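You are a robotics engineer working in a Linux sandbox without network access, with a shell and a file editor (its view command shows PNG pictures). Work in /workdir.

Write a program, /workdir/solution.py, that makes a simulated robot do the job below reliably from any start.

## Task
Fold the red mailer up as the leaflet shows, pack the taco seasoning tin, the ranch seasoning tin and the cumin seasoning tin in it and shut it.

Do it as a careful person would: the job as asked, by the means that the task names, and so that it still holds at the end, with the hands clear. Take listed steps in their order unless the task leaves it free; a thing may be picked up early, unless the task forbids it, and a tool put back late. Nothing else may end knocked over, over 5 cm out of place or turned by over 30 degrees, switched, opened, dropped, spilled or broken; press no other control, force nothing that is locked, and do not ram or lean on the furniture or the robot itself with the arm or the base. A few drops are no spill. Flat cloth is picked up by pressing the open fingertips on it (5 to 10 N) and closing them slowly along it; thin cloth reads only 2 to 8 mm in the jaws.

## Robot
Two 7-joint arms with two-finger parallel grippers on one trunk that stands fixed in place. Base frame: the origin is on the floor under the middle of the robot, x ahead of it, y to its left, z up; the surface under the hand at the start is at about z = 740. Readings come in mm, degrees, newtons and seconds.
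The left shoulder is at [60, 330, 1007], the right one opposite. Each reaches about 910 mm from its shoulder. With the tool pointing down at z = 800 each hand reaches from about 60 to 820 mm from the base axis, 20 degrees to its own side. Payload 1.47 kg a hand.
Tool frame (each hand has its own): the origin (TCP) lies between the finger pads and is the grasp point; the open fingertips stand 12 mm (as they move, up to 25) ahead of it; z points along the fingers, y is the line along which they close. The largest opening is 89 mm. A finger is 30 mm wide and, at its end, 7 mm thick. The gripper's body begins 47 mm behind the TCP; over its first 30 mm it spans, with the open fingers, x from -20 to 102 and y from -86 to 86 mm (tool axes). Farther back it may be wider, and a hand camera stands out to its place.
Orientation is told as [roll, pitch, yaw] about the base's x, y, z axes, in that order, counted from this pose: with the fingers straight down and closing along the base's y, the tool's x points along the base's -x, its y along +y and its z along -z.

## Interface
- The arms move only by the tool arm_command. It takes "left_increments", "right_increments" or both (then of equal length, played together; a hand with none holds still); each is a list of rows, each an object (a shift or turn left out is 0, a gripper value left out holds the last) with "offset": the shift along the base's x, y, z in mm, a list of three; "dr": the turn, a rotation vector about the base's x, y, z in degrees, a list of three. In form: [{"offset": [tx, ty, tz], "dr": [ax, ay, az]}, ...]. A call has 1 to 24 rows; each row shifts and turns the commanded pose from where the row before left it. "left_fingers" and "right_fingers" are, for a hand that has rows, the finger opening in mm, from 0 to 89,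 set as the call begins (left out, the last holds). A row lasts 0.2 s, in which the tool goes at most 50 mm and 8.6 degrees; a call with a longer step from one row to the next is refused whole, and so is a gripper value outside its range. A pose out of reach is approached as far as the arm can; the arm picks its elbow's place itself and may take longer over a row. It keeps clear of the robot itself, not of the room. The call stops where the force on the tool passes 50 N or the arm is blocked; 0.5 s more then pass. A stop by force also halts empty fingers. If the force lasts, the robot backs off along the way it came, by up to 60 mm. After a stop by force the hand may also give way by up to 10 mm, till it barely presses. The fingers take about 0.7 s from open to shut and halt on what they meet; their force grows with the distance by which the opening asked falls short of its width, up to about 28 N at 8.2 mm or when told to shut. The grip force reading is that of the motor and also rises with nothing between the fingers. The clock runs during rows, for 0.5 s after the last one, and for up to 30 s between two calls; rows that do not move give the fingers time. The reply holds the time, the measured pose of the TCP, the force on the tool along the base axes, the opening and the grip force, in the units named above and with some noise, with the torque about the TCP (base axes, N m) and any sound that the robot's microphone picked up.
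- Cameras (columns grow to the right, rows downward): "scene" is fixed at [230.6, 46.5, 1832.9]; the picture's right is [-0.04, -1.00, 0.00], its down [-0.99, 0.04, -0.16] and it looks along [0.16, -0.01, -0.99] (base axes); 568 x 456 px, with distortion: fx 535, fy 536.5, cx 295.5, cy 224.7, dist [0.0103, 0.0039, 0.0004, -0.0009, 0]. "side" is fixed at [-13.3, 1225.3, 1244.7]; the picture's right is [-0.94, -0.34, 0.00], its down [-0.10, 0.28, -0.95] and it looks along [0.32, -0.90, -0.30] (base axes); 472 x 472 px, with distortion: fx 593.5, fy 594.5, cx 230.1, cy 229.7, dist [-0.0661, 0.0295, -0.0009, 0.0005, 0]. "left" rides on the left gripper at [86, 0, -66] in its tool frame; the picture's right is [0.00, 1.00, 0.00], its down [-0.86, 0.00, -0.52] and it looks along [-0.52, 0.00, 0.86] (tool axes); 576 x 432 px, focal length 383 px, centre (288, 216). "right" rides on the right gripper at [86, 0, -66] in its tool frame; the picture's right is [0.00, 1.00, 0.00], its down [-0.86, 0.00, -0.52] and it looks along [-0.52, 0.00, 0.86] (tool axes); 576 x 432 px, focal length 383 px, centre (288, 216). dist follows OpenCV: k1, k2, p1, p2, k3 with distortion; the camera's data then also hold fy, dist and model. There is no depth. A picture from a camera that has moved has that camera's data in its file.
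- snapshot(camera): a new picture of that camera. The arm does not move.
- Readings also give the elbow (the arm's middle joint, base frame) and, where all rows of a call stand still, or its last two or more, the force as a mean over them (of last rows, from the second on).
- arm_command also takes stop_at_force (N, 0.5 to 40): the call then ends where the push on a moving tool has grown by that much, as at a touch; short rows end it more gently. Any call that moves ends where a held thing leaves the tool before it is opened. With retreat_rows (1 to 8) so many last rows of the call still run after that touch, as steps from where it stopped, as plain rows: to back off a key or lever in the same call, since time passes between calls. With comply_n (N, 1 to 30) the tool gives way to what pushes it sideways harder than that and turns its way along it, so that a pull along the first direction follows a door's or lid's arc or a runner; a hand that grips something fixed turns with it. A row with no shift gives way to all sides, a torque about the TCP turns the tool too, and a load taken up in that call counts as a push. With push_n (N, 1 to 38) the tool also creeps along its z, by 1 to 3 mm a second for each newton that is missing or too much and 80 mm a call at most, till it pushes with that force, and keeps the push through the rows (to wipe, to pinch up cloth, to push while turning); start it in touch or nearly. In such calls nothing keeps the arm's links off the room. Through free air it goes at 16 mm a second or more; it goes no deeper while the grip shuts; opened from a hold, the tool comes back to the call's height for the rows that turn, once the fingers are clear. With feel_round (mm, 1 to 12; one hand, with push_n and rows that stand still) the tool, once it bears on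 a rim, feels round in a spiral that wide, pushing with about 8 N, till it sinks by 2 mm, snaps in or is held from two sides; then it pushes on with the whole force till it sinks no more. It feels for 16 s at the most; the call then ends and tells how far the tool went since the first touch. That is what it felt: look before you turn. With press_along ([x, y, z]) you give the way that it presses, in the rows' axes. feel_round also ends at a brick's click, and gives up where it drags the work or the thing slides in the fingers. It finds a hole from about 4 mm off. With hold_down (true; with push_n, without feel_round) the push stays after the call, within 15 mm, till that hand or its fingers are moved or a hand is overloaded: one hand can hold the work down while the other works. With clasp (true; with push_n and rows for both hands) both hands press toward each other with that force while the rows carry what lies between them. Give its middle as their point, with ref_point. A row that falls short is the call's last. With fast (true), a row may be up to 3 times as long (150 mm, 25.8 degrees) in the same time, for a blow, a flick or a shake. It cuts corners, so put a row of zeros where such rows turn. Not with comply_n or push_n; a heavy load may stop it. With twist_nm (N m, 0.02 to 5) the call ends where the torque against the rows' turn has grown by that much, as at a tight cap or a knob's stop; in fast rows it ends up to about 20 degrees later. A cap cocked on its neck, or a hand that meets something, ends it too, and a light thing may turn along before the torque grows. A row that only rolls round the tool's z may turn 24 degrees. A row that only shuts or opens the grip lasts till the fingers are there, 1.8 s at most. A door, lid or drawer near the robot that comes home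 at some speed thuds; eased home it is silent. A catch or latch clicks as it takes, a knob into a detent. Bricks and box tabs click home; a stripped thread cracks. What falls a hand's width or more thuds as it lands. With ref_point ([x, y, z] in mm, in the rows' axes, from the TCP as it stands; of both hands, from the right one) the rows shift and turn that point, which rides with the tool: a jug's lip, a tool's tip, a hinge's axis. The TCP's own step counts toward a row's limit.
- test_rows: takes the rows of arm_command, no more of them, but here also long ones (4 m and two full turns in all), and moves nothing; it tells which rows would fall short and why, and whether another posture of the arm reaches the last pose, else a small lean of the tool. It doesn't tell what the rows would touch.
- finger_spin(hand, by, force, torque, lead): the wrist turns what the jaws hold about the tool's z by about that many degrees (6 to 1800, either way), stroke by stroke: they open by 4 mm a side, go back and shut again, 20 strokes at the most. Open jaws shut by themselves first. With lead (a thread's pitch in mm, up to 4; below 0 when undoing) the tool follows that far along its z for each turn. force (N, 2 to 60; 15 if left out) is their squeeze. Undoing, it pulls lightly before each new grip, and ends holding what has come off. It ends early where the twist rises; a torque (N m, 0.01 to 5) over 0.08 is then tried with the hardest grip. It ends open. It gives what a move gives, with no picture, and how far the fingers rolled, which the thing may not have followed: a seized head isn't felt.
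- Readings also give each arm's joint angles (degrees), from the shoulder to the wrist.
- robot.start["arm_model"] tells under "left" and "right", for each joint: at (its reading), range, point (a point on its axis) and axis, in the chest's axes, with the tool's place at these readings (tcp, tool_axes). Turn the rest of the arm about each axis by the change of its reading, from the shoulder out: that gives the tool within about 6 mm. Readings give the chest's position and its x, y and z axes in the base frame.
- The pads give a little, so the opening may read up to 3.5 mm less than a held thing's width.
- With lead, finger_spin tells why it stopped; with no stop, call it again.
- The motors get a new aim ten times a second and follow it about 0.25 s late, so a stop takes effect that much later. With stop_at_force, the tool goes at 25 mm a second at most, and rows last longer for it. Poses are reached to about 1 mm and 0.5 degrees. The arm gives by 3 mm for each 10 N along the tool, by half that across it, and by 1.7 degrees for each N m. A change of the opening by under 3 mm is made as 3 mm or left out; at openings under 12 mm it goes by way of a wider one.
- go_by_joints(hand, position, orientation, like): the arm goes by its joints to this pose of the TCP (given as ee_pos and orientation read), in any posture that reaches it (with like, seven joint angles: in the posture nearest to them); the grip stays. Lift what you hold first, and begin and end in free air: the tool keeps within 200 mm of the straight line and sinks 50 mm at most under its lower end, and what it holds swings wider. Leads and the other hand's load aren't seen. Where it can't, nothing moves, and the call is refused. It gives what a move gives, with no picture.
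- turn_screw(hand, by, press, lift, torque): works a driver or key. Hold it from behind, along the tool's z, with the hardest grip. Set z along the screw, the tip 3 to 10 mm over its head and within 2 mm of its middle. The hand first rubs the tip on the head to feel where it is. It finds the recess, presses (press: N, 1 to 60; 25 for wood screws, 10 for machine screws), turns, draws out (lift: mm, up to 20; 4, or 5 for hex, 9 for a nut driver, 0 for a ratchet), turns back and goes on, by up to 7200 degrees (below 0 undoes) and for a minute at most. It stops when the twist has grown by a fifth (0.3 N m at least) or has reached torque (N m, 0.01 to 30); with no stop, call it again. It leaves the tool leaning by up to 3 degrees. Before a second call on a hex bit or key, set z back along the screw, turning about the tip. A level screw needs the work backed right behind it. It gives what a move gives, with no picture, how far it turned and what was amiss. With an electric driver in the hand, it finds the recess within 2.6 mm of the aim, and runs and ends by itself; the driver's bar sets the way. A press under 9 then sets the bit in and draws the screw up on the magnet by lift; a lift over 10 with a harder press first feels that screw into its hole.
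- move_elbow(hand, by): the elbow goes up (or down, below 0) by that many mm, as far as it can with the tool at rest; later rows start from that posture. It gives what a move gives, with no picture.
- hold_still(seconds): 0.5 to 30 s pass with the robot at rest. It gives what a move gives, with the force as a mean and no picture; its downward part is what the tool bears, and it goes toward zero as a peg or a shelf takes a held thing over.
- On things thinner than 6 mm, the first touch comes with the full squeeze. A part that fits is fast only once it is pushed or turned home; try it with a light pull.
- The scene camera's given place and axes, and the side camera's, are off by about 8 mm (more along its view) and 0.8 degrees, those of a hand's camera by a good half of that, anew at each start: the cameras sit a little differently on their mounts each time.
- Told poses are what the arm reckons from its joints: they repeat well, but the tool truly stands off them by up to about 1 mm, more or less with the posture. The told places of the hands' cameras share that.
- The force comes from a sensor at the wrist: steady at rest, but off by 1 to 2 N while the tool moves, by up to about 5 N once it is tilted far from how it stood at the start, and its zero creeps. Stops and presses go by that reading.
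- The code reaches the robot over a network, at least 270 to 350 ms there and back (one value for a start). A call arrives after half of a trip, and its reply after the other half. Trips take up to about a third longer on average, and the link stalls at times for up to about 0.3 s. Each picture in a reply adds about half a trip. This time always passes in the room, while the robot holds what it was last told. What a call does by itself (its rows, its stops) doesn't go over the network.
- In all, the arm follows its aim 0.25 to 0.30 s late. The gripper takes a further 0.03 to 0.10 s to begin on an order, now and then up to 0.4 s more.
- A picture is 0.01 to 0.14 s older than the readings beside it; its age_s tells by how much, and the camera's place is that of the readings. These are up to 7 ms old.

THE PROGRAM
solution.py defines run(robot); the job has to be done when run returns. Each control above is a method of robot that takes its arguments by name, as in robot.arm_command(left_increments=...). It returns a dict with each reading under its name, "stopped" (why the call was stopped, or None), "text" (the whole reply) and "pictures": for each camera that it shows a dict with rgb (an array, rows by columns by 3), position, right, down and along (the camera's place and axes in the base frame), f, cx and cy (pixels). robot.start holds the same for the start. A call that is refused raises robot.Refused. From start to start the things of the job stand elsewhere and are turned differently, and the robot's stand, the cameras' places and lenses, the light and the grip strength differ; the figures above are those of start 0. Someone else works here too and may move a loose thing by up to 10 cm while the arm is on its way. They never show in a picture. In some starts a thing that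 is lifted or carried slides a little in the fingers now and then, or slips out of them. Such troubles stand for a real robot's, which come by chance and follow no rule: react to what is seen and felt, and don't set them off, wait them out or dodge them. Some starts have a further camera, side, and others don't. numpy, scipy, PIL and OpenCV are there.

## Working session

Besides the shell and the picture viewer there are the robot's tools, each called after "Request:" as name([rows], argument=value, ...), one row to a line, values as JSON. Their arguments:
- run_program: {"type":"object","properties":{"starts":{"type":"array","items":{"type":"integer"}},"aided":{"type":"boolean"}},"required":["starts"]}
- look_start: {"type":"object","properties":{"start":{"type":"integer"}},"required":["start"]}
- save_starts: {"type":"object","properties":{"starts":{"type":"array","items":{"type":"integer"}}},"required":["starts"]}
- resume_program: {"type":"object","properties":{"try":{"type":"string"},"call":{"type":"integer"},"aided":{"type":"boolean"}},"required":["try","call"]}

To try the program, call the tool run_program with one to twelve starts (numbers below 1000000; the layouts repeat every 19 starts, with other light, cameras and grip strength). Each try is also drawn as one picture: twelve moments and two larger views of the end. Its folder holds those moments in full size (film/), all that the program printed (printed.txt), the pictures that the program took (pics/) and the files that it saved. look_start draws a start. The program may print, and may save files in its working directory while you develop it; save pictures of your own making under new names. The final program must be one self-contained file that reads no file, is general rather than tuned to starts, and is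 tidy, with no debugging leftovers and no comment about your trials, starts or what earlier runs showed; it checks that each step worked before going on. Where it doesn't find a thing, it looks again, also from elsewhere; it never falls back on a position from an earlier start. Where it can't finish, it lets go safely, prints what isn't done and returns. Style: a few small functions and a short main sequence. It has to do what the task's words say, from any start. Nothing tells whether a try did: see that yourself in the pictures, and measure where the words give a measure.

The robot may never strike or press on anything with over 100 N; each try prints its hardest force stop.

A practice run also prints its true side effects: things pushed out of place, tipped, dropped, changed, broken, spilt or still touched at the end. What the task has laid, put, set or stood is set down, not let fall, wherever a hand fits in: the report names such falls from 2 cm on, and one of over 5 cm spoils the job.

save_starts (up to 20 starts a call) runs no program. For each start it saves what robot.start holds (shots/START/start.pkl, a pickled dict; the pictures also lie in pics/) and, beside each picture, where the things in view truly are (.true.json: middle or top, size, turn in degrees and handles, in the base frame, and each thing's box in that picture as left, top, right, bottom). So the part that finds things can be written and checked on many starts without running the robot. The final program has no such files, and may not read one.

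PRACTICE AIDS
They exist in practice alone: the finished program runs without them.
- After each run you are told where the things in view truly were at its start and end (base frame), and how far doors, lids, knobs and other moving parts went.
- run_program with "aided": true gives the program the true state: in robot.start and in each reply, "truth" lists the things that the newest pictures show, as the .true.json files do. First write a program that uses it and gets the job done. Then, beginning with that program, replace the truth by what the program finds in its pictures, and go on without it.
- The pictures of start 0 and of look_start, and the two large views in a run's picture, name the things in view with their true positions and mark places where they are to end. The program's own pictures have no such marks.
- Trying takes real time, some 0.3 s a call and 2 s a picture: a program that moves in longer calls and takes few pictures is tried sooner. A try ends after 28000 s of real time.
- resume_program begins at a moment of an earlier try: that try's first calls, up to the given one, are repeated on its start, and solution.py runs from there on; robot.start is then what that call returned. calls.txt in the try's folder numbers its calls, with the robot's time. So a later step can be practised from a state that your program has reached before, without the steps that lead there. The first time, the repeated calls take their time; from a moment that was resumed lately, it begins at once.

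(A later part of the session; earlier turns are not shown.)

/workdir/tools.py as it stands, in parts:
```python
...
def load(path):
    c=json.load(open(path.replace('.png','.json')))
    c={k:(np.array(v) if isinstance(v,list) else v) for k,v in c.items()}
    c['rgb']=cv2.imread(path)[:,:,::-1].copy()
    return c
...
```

View /workdir/v/a.png

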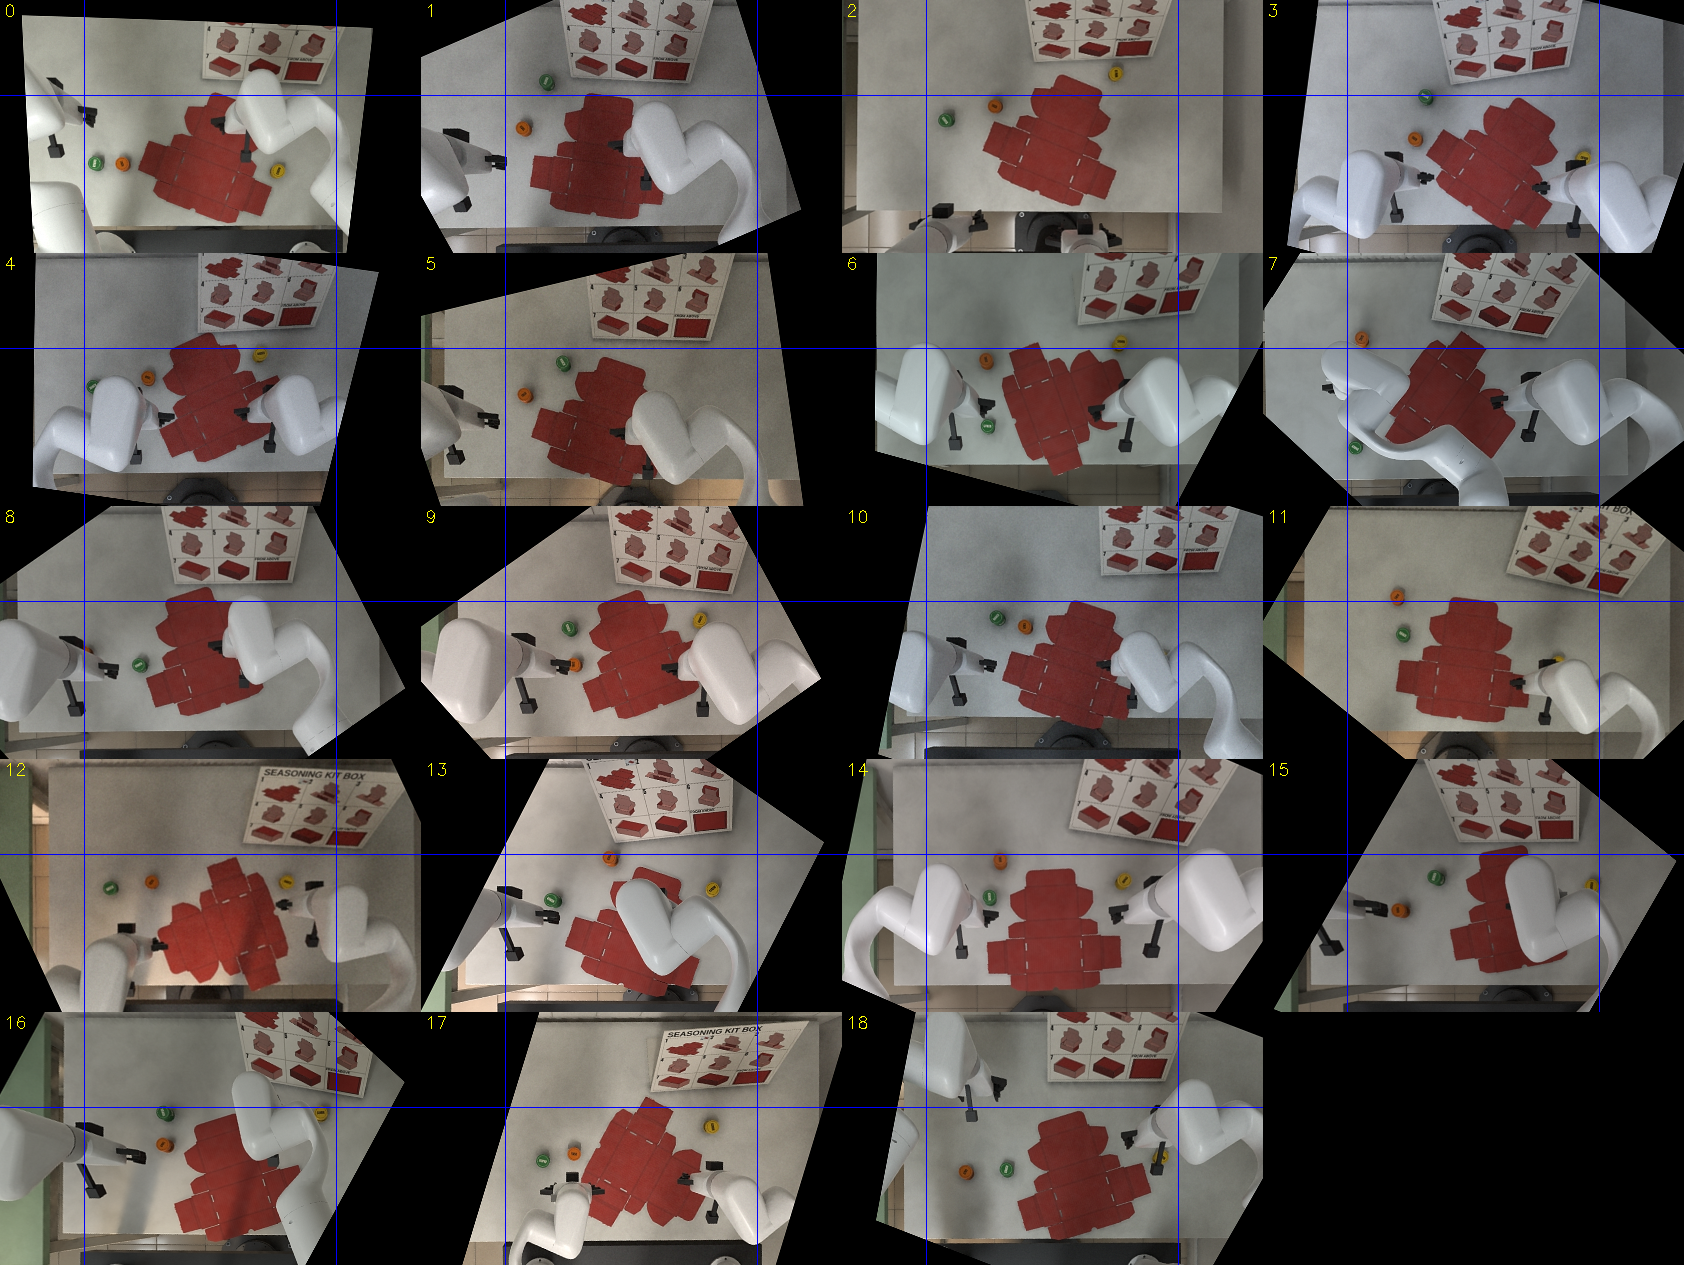

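```bash
cd /workdir; python3 - <<'E'
import pickle,numpy as np
for n in range(19):
    s=pickle.load(open(f'shots/{n}/start.pkl','rb'))
    print(n,*[f"{np.round(s[h+'_ee_pos']).astype(int).tolist()} {np.round(s[h+'_orientation']).astype(int).tolist()} {np.round(s[h+'_joint angles']).astype(int).tolist()} |" for h in('left','right')], np.round(s['chest position']), 'side' in s['pictures'], s['pictures']['scene']['rgb'].shape[:2], s['pictures']['left']['rgb'].shape[:2], s['pictures']['left']['f'])
print([j['range'] for j in s['arm_model']['left']['joints']] if 'joints' in s['arm_model']['left'] else s['arm_model']['left'])
E
cat lib.py | head -50
```

```text
0 [456, 364, 1071] [0, 0, 0] [-63, -25, 46, 116, 18, 83, 158] | [458, -68, 988] [0, 0, 0] [29, 0, 4, 113, 0, 67, -147] | [   0.   -0. 1007.] True (456, 568) (432, 576) 383.0
1 [420, 346, 1081] [0, 0, 0] [-67, -38, 45, 119, 26, 90, 152] | [461, -36, 1020] [0, 0, 0] [24, 4, 12, 104, -1, 72, -143] | [  -0.   -0. 1007.] True (456, 568) (432, 576) 383.0
2 [416, 204, 1082] [0, 0, 0] [83, -33, -47, 117, -24, 88, -138] | [380, -95, 1071] [0, 0, 0] [48, -16, -10, 116, -3, 80, -141] | [  -0.    0. 1007.] True (456, 568) (432, 576) 383.0
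3 [430, 170, 999] [0, 0, 0] [39, -14, -14, 126, -4, 68, -153] | [403, -229, 1058] [0, 0, 0] [77, -37, -44, 124, -25, 85, -139] | [   0.    0. 1007.] True (456, 568) (432, 576) 383.0
4 [420, 195, 1079] [0, 0, 0] [38, -19, -14, 117, -5, 81, -155] | [445, -127, 988] [0, 0, 0] [42, -7, -13, 121, -2, 66, -151] | [   0.   -0. 1007.] True (456, 568) (432, 576) 383.0
5 [421, 393, 1073] [0, 0, 0] [-68, -33, 43, 120, 22, 86, 149] | [391, -28, 1062] [0, 0, 0] [38, -6, 4, 108, 0, 78, -138] | [   0.    0. 1007.] True (456, 568) (432, 576) 383.0
6 [439, 252, 1052] [0, 0, 0] [69, -28, -46, 120, -20, 81, -150] | [440, -142, 998] [0, 0, 0] [84, -16, -52, 122, -14, 69, -142] | [  -0.   -0. 1007.] True (456, 568) (432, 576) 383.0
7 [490, 359, 999] [0, 0, 0] [74, 68, -116, 115, 59, 102, 130] | [459, -56, 977] [0, 0, 0] [29, 2, 6, 112, 0, 65, -145] | [   0.   -0. 1007.] True (456, 568) (432, 576) 383.0
8 [385, 257, 1081] [0, 0, 0] [59, -36, -33, 124, -18, 87, -148] | [450, -108, 1014] [0, 0, 0] [29, -5, 0, 115, 0, 70, -150] | [  -0.   -0. 1007.] True (456, 568) (432, 576) 383.0
9 [429, 173, 1071] [0, 0, 0] [39, -16, -14, 115, -4, 80, -154] | [418, -198, 1076] [0, 0, 0] [81, -31, -46, 117, -22, 86, -139] | [   0.    0. 1007.] True (456, 568) (432, 576) 383.0
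10 [430, 170, 1016] [0, 0, 0] [39, -15, -14, 124, -4, 71, -153] | [427, -254, 1041] [0, 0, 0] [88, -45, -55, 122, -35, 88, -135] | [  -0.   -0. 1007.] True (456, 568) (432, 576) 383.0
11 [334, 622, 1039] [0, 0, 0] [-56, -15, 8, 121, 2, 75, 131] | [434, -162, 1004] [0, 0, 0] [83, -22, -52, 124, -18, 71, -141] | [   0.   -0. 1007.] True (456, 568) (432, 576) 383.0
12 [412, 210, 1082] [0, 0, 0] [37, -21, -15, 119, -6, 82, -156] | [508, -230, 986] [0, 0, 0] [14, -3, -2, 117, 0, 66, -167] | [  -0.   -0. 1007.] True (456, 568) (432, 576) 383.0
13 [435, 157, 1033] [0, 0, 0] [40, -13, -14, 119, -3, 73, -152] | [428, -178, 1062] [0, 0, 0] [83, -27, -49, 117, -20, 82, -139] | [   0.   -0. 1007.] True (456, 568) (432, 576) 383.0
14 [444, 268, 1003] [0, 0, 0] [76, -33, -55, 127, -28, 76, -147] | [438, -149, 1056] [0, 0, 0] [86, -21, -52, 114, -17, 79, -140] | [   0.    0. 1007.] True (456, 568) (432, 576) 383.0
15 [439, 146, 1061] [0, 0, 0] [42, -12, -14, 113, -3, 78, -152] | [441, -288, 1035] [0, 0, 0] [65, -30, -47, 124, -22, 79, -154] | [   0.   -0. 1007.] True (456, 568) (432, 576) 383.0
16 [453, 96, 1037] [0, 0, 0] [28, -4, 3, 110, 0, 74, -149] | [535, -299, 989] [0, 0, 0] [101, -26, -86, 112, -27, 73, -155] | [   0.    0. 1007.] True (456, 568) (432, 576) 383.0
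17 [411, 214, 1030] [0, 0, 0] [38, -22, -16, 128, -6, 74, -156] | [438, -150, 1040] [0, 0, 0] [83, -20, -50, 117, -15, 76, -141] | [  -0.   -0. 1007.] True (456, 568) (432, 576) 383.0
18 [584, 203, 978] [0, 0, 0] [-24, 17, 42, 99, -12, 69, -158] | [450, -262, 973] [0, 0, 0] [78, -30, -59, 130, -27, 70, -147] | [   0.   -0. 1007.] True (456, 568) (432, 576) 383.0
{'at': [-23.49, 16.63, 42.29, 98.85, -11.9, 69.1, -158.08], 'range': [[-175.0, 175.0], [-116.0, 118.0], [-175.0, 175.0], [-3.0, 181.0], [-175.0, 175.0], [-95.0, 178.0], [-175.0, 175.0]], 'point': [[60.0, 330.0, 0.0], [60.0, 330.0, 0.0], [136.9, 363.4, 280.7], [185.1, 345.9, 269.6], [513.1, 231.4, 218.3], [513.1, 231.4, 218.3], [583.6, 203.0, 121.3]], 'axis': [[0.0, 0.0, -1.0], [-0.3986, 0.9171, 0.0], [-0.2625, -0.1141, -0.9582], [0.2964, 0.9354, -0.1926], [-0.8669, 0.3482, 0.3567], [0.3727, 0.928, 0.0], [-0.0001, 0.0, 1.0]], 'slides': [False, False, False, False, False, False, False], 'tcp': [583.7, 203.0, -28.5], 'tool_axes': [[-1.0, -0.0006, -0.0001], [-0.0006, 1.0, 0.0], [0.0001, 0.0, -1.0]]}
import numpy as np
from scipy.spatial.transform import Rotation as Rot
DOWN = np.diag([-1.,1,-1])
def rot(axis,deg): 
    a=np.array(axis,float); return Rot.from_rotvec(a/np.linalg.norm(a)*deg,degrees=True).as_matrix()
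def ori2R(o): return Rot.from_euler('xyz',o,degrees=True).as_matrix()@DOWN
def unit(v): v=np.array(v,float); return v/np.linalg.norm(v)
X,Y,Z=np.eye(3)
def tipz(w): return float(np.interp(w,[0,30,45,60,75,89],[23.3,22.9,21.5,19.3,15.7,10.3]))
SHORT={'back wall':'B','front wall':'F','lid':'Lid','tuck flap':'T','outer wall':'o','wall top':'t','inner wall':'i','back ear':'be','front ear':'fe','lid wing':'w'}
import time
JP=np.array([[0,0,0],[0,0,0],[0,0,293],[52.5,0,293],[-25,0,635.5],[-25,0,635.5],[-101,0,732.5],[-101,0,882.3]],float)
JR=np.array([[-175,175],[-116,118],[-175,175],[-3,181],[-175,175],[-95,178],[-175,175]],float)
SIDE={'right':1,'left':-1}
def fk(h,q):
    R=np.eye(3); t=np.array([60,-330.*SIDE[h],1007]); P=[];A=[]
    for i,d in enumerate(np.radians(q)):
        c,sn=np.cos(d),np.sin(d)
        if i%2: a=Y; r=np.array([[c,0,sn],[0,1,0],[-sn,0,c]])
        else: a=Z*SIDE[h]; sn*=SIDE[h]; r=np.array([[c,-sn,0],[sn,c,0],[0,0,1]])
        P.append(R@JP[i]+t); A.append(R@a); t=t+R@(JP[i]-r@JP[i]); R=R@r
    return R@JP[7]+t,R@np.diag([-1.,-1,1]),np.array(P),np.array(A)
def ik(h,p,R,q0=None,it=50):
    if q0 is None:
        az=np.degrees(np.arctan2(p[1]+330*SIDE[h],p[0]-60))*SIDE[h]
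        best=None
        for j7 in(-120,0,120):
            q,e=ik(h,p,R,[az,0,0,115,0,65,j7],it)
            if best is None or e<best[1]-.1: best=(q,e)
        return best
    q=np.array(q0,float); pref=q.copy(); pref[2]*=.5
    for k in range(it):
        p1,R1,P,A=fk(h,q)
        e=np.r_[(p-p1)/200,Rot.from_matrix(R@R1.T).as_rotvec()]
        J=np.vstack([np.cross(A,p1-P).T/200,A.T]); Jp=J.T@np.linalg.inv(J@J.T+1e-4*np.eye(6))
        g=np.radians(pref-q)*np.array([.3,.3,1,.1,.1,.1,0])
        dq=Jp@e+(np.eye(7)-Jp@J)@g*.5*(k<it-8)
        dq*=min(1,.3/max(1e-9,np.abs(dq).max()))
        q=np.clip(q+np.degrees(dq),JR[:,0],JR[:,1])
    return q,np.linalg.norm(e)*200
def R2ori(R): return [float(x) for x in Rot.from_matrix(R@DOWN).as_euler('xyz',degrees=True)]
class Bot:
    def __init__(s,robot):
        s.r=robot; s.last=robot.start; s.cmd={}; s.w={}
        for h in('left','right'): s.sync(h); s.w[h]=s.last[h+'_width']
        s.o=np.array([0,0,740.]); s.B=np.eye(3); s.n=0; s.t0=time.time()
    def sync(s,h): s.cmd[h]=(np.array(s.last[h+'_ee_pos']),ori2R(s.last[h+'_orientation']))
    def truth(s): return {t['name']:t for t in s.last.get('truth',[])}
    def frame(s):
        m=s.truth()['red mailer']; s.o=np.array([*m['centre'][:2],740.]); s.B=rot(Z,m['yaw'])
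```

```bash
cd /workdir && ls -la && cat core.py && cat dbg.py && cat mk.sh
```

```text
total 196
drwxr-xr-x  8 agent agent  4096 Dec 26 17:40 .
drwxr-xr-x 22 root  root   4096 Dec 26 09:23 ..
drwxr-xr-x  2 agent agent  4096 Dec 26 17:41 __pycache__
-rw-r--r--  1 agent agent  6656 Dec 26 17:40 core.py
-rw-r--r--  1 agent agent  2849 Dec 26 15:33 dbg.py
-rw-r--r--  1 agent agent  1562 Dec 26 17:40 e.py
-rwxr-xr-x  1 agent agent   138 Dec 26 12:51 f.sh
-rw-r--r--  1 agent agent  2773 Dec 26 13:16 fake.py
-rw-r--r--  1 agent agent  1702 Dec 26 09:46 kin.py
-rw-r--r--  1 agent agent 12842 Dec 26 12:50 lib.py
-rwxr-xr-x  1 agent agent   380 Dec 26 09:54 m.sh
-rwxr-xr-x  1 agent agent   107 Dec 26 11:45 mk.sh
drwxr-xr-x  2 agent agent  4096 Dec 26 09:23 pics
drwxr-xr-x 79 agent agent  4096 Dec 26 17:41 runs
drwxr-xr-x 21 agent agent  4096 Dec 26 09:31 shots
-rw-r--r--  1 agent agent 32751 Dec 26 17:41 solution.py
drwxr-xr-x  3 agent agent  4096 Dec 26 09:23 start0
-rw-r--r--  1 agent agent 21684 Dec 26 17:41 steps.py
-rw-r--r--  1 agent agent  9098 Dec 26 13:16 steps_v26.py
-rw-r--r--  1 agent agent 13689 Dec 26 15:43 steps_v36.py
-rw-r--r--  1 agent agent   711 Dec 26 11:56 t1.py
-rw-r--r--  1 agent agent   593 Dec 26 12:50 t2.py
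-rw-r--r--  1 agent agent   662 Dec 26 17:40 t3.py
-rw-r--r--  1 agent agent  1517 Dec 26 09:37 tools.py
drwxr-xr-x  2 agent agent  4096 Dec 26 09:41 v
import re

import numpy as np
from scipy.spatial.transform import Rotation

LEFT, RIGHT = -1, 1
NAME = {LEFT: 'left', RIGHT: 'right'}
X, Y, Z = np.eye(3)
DOWN = np.diag([-1., 1, -1])
TABLE = 740.
STIFF = 2.          # N per mm by which a hand gives way


class Failed(Exception):
    pass


class Stopped(Failed):
    pass


def vec(*a):
    return np.array(a, float)


def unit(v):
    return np.asarray(v, float) / np.linalg.norm(v)


def turn(axis, deg):
    return Rotation.from_rotvec(unit(axis) * deg, degrees=True).as_matrix()


def cs(deg):
    return np.cos(np.radians(deg)), np.sin(np.radians(deg))


def heading(v):
    return np.degrees(np.arctan2(v[1], v[0]))


def wrap(deg, low=-180):
    return (deg - low) % 360 + low


def steps(a, b, size):
    return np.linspace(a, b, 1 + max(1, int(np.ceil(abs(b - a) / size))))[1:]


def tilt(lean):
    return Rotation.from_rotvec([-lean[1], lean[0], 0], degrees=True).as_matrix()


def attitude(az, lean=(0, 0)):
    """Tool axes: fingers down, camera toward az, the hand's body leaning by lean."""
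    return tilt(lean) @ turn(Z, az - 180) @ DOWN


def tip_length(opening):
    return np.sqrt(55 ** 2 - (opening / 2 - 9) ** 2) - 30


class Frame:
    """A frame on the table. A pose in it is [x, y, z of the fingertips' middle, az, lean x, lean y]."""

    def __init__(self, x, y, yaw, side=RIGHT):
        self.origin, self.yaw, self.side = vec(x, y, TABLE), yaw, side
        self.axes = turn(Z, yaw) @ np.diag([side, 1, 1])

    def seen_from(self, side):
        return Frame(*self.origin[:2], self.yaw, side)

    def point(self, p):
        return self.origin + np.asarray(p, float) @ self.axes.T

    def local(self, p):
        return (np.asarray(p, float) - self.origin) @ self.axes

    def pose(self, q):
        az = self.yaw + (q[3] if self.side == RIGHT else 180 - q[3])
        return np.r_[self.point(q[:3]), az, self.axes[:2, :2] @ q[4:6]]


def pose(point, az=0, lean=(0, 0), spot=(0, 0, 0)):
    """The pose that puts a spot on the fingers (given in the upright hand, from the tips' middle) at point."""
    return np.r_[np.asarray(point, float) - tilt(lean) @ np.asarray(spot, float), az, lean]


class Hand:
    def __init__(self, bot, side):
        self.bot, self.side, self.name = bot, side, NAME[side]
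        self.shoulder = vec(60, -330 * side, 1007)
        self.opening = self.read('width')
        self.sync()

    def read(self, what):
        return np.array(self.bot.last[f'{self.name}_{what}'], float)

    def measured(self):
        R = Rotation.from_euler('xyz', self.read('orientation'), degrees=True).as_matrix() @ DOWN
        return self.read('ee_pos'), R

    def tip(self):
        p, R = self.measured()
        return p + R[:, 2] * tip_length(self.read('width'))

    def force(self):
        return self.read('wrist_force')

    def wound(self, q):
        """q with its az counted within the wrist's range, which ends where the camera faces the shoulder."""
        q = np.array(q, float)
        q[3] = wrap(q[3], heading(self.shoulder - q[:3]) % 360 - 360)
        return q

    def sync(self):
        self.sent = p, R = self.measured()
        up = -R[:, 2]
        lean = up[:2] / np.sinc(np.arccos(min(1, up[2])) / np.pi) * 180 / np.pi
        self.aim = self.wound(np.r_[p - up * tip_length(self.opening), heading(tilt(lean).T @ R[:, 0]), lean])

    def tcp(self, q):
        R = attitude(q[3], q[4:6])
        return q[:3] - R[:, 2] * tip_length(self.opening), R

    def row(self, q):
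        (p0, R0), (p1, R1) = self.sent, self.tcp(q)
        self.sent, self.aim = (p1, R1), q
        return {'offset': (p1 - p0).tolist(), 'dr': Rotation.from_matrix(R1 @ R0.T).as_rotvec(degrees=True).tolist()}

    def path(self, poses, mm, deg=8.):
        out, q0, (p0, _) = [], self.aim, self.sent
        for q1 in map(self.wound, poses):
            p1 = self.tcp(q1)[0]
            angle = np.hypot(abs(q1[3] - q0[3]) * 1.03, np.linalg.norm(q1[4:] - q0[4:])) + .25 * min(abs(q1[3] - q0[3]), np.linalg.norm(q1[4:] - q0[4:]))
            n = int(np.ceil(max(np.linalg.norm(p1 - p0) / mm, angle / deg, .5)))
            out += [q0 + (q1 - q0) * (k + 1) / n for k in range(n)]
            q0, p0 = q1, p1
        return out

    def go(self, *poses, **options):
        self.bot.move({self: poses}, **options)

    def shift(self, d, **options):
        self.go(self.aim + np.r_[d, 0, 0, 0], **options)

    def free(self, *poses, **options):
        self.bot.free({self: poses}, **options)


class Bot:
    def __init__(self, robot):
        self.robot, self.last = robot, robot.start
        self.hands = {side: Hand(self, side) for side in (LEFT, RIGHT)}
        self.box, self.slips, self.clicks = None, 0, 0

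    def move(self, goals, mm=40, opening=None, rest=0, **options):
        """Take the hands through their poses. A stop by force raises Stopped."""
        for hand in goals:
            hand.opening = hand.opening if opening is None else opening
        paths = {hand: hand.path(poses, mm) for hand, poses in goals.items()}
        first, n = 0, max(map(len, paths.values())) + rest
        while first < n:
            call, count = dict(options), min(24, n - first)
            for hand, path in paths.items():
                call[hand.name + '_increments'] = [hand.row(path[min(k, len(path) - 1)]) for k in range(first, first + count)]
                if opening is not None:
                    call[hand.name + '_fingers'] = float(opening)
            self.last = self.robot.arm_command(**call)
            self.note()
            self.clicks += str(self.last.get('heard')).count('click')
            why = self.last['stopped']
            if why:
                for hand in self.hands.values():
                    hand.sync()
                self.slips += 1
                if 'held thing' not in why or self.slips > 5:
                    self.slips = 0
                    raise Stopped(why)
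                row = re.search(r'row (\d+)', why)
                first += int(row[1]) - 1 if row else 0
                return self.move({hand: path[min(first, len(path) - 1):] for hand, path in paths.items()}, mm, opening, rest, **options)
            first += count
        self.slips = 0

    def free(self, goals, rest=1, **options):
        """A move that ends in free air, where the aim can be checked against the reading."""
        self.move(goals, rest=rest, **options)
        for hand, poses in goals.items():
            hand.sync()
            if np.linalg.norm(hand.aim[:3] - poses[-1][:3]) > 25:
                raise Failed(f'the {hand.name} hand did not get where it was sent')

    def note(self):
        pass


# ---- debugging aids
import time
T0=time.time(); CALLS=[0]
SHORT={'back wall':'B','front wall':'F','lid':'Lid','tuck flap':'T','outer wall':'o','wall top':'t','inner wall':'i','back ear':'be','front ear':'fe','lid wing':'w'}
def _note(s):
    CALLS[0]+=1
    x=[l for l in s.last['text'].split('\n') if l and 'joints allow' not in l and not l.startswith(('t:','left_','right_','chest','truth'))]
    x=[l for l in x if not l.startswith('stops so far')]
    x+=[f'{k}={v}' for k,v in s.last.items() if k not in s.robot.start and k!='truth' and 'mean force' not in k and 'joints allow' not in k and not k.startswith('stop') and 'reach' not in k]
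    if x: print('   TEXT',' | '.join(x)[:230])
    s.tr={t['name']:t for t in s.last.get('truth',[])} or getattr(s,'tr',{})
Bot.note=_note
def truth(b):
    if not hasattr(b,'tr'): b.tr={t['name']:t for t in b.last.get('truth',[])}
    return b.tr
def snap(b,c='scene'):
    r=b.robot.snapshot(camera=c); CALLS[0]+=1
    if 'truth' in r: b.tr={t['name']:t for t in r['truth']}
    return r['pictures'][c]
def log(b,tag,*hands):
    f=lambda v:'('+','.join('%.1f'%x for x in v)+')'; o=[]; B=b.box
    for n,t in sorted(truth(b).items()):
        if 'now' in t and abs(t['now'])>1:
            n=n[11:]; p=''
            for k in('left ','right '):
                if n.startswith(k): p=k[0].upper(); n=n[len(k):]
            o.append(f"{p}{SHORT[n]}={t['now']:.0f}")
    if B and 'red mailer back wall' not in truth(b): o.append('B~%.0f'%back_angle(b))
    for k in('left','right'):
        w=truth(b).get(f'red mailer {k} inner wall')
        if B and w and w['now']>5 and 'handles' in w:
            d=B.local(w['handles'][0])-B.local(w['pivot']); o.append('%ssum~%.0f@%.0f'%(k[0].upper(),heading((d[0]*(1 if k=='right' else -1),d[2]))%360,B.local(w['pivot'])[2]))
    m=truth(b).get('red mailer')
    if m and B:
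        d=B.local(m['centre'])-Z
        if abs(d).max()>1.5 or abs(wrap(m['yaw']-B.yaw))>.6 or m['tilt']: o.append('box%s/%.0f/t%s'%(np.round(d).astype(int),wrap(m['yaw']-B.yaw),m['tilt']))
    for h in b.hands.values():
        q=h.read('joint angles')
        if abs(q[6])>160 or abs(q[5])<15 or q[3]>172 or abs(q[4])>160: o.append(h.name[0]+'q'+str(q.round().astype(int).tolist()))
    print(CALLS[0],'%.0fs'%b.last['t'],tag,*[f"{h.name[0].upper()}{f(B.local(h.tip()))}F{f(h.force()@B.axes)}" for h in hands],*o)
def true_box(b):
    m=truth(b)['red mailer']; b.box=Frame(*m['centre'][:2],m['yaw'])
def ang(b,n): return truth(b).get('red mailer '+n,{}).get('now')
def back_angle(b):
    T=truth(b)
    if 'red mailer back wall' in T: return T['red mailer back wall']['now']
    for n in ('lid','left lid wing','right lid wing','tuck flap'):
        if 'red mailer '+n in T:
            p=b.box.local(T['red mailer '+n]['centre']); return heading((p[1]-61.5,p[2]-1.5))
    return 70.
#!/bin/bash
cd /workdir; cat core.py dbg.py steps.py "$@" > solution.py; python3 -m py_compile solution.py
```

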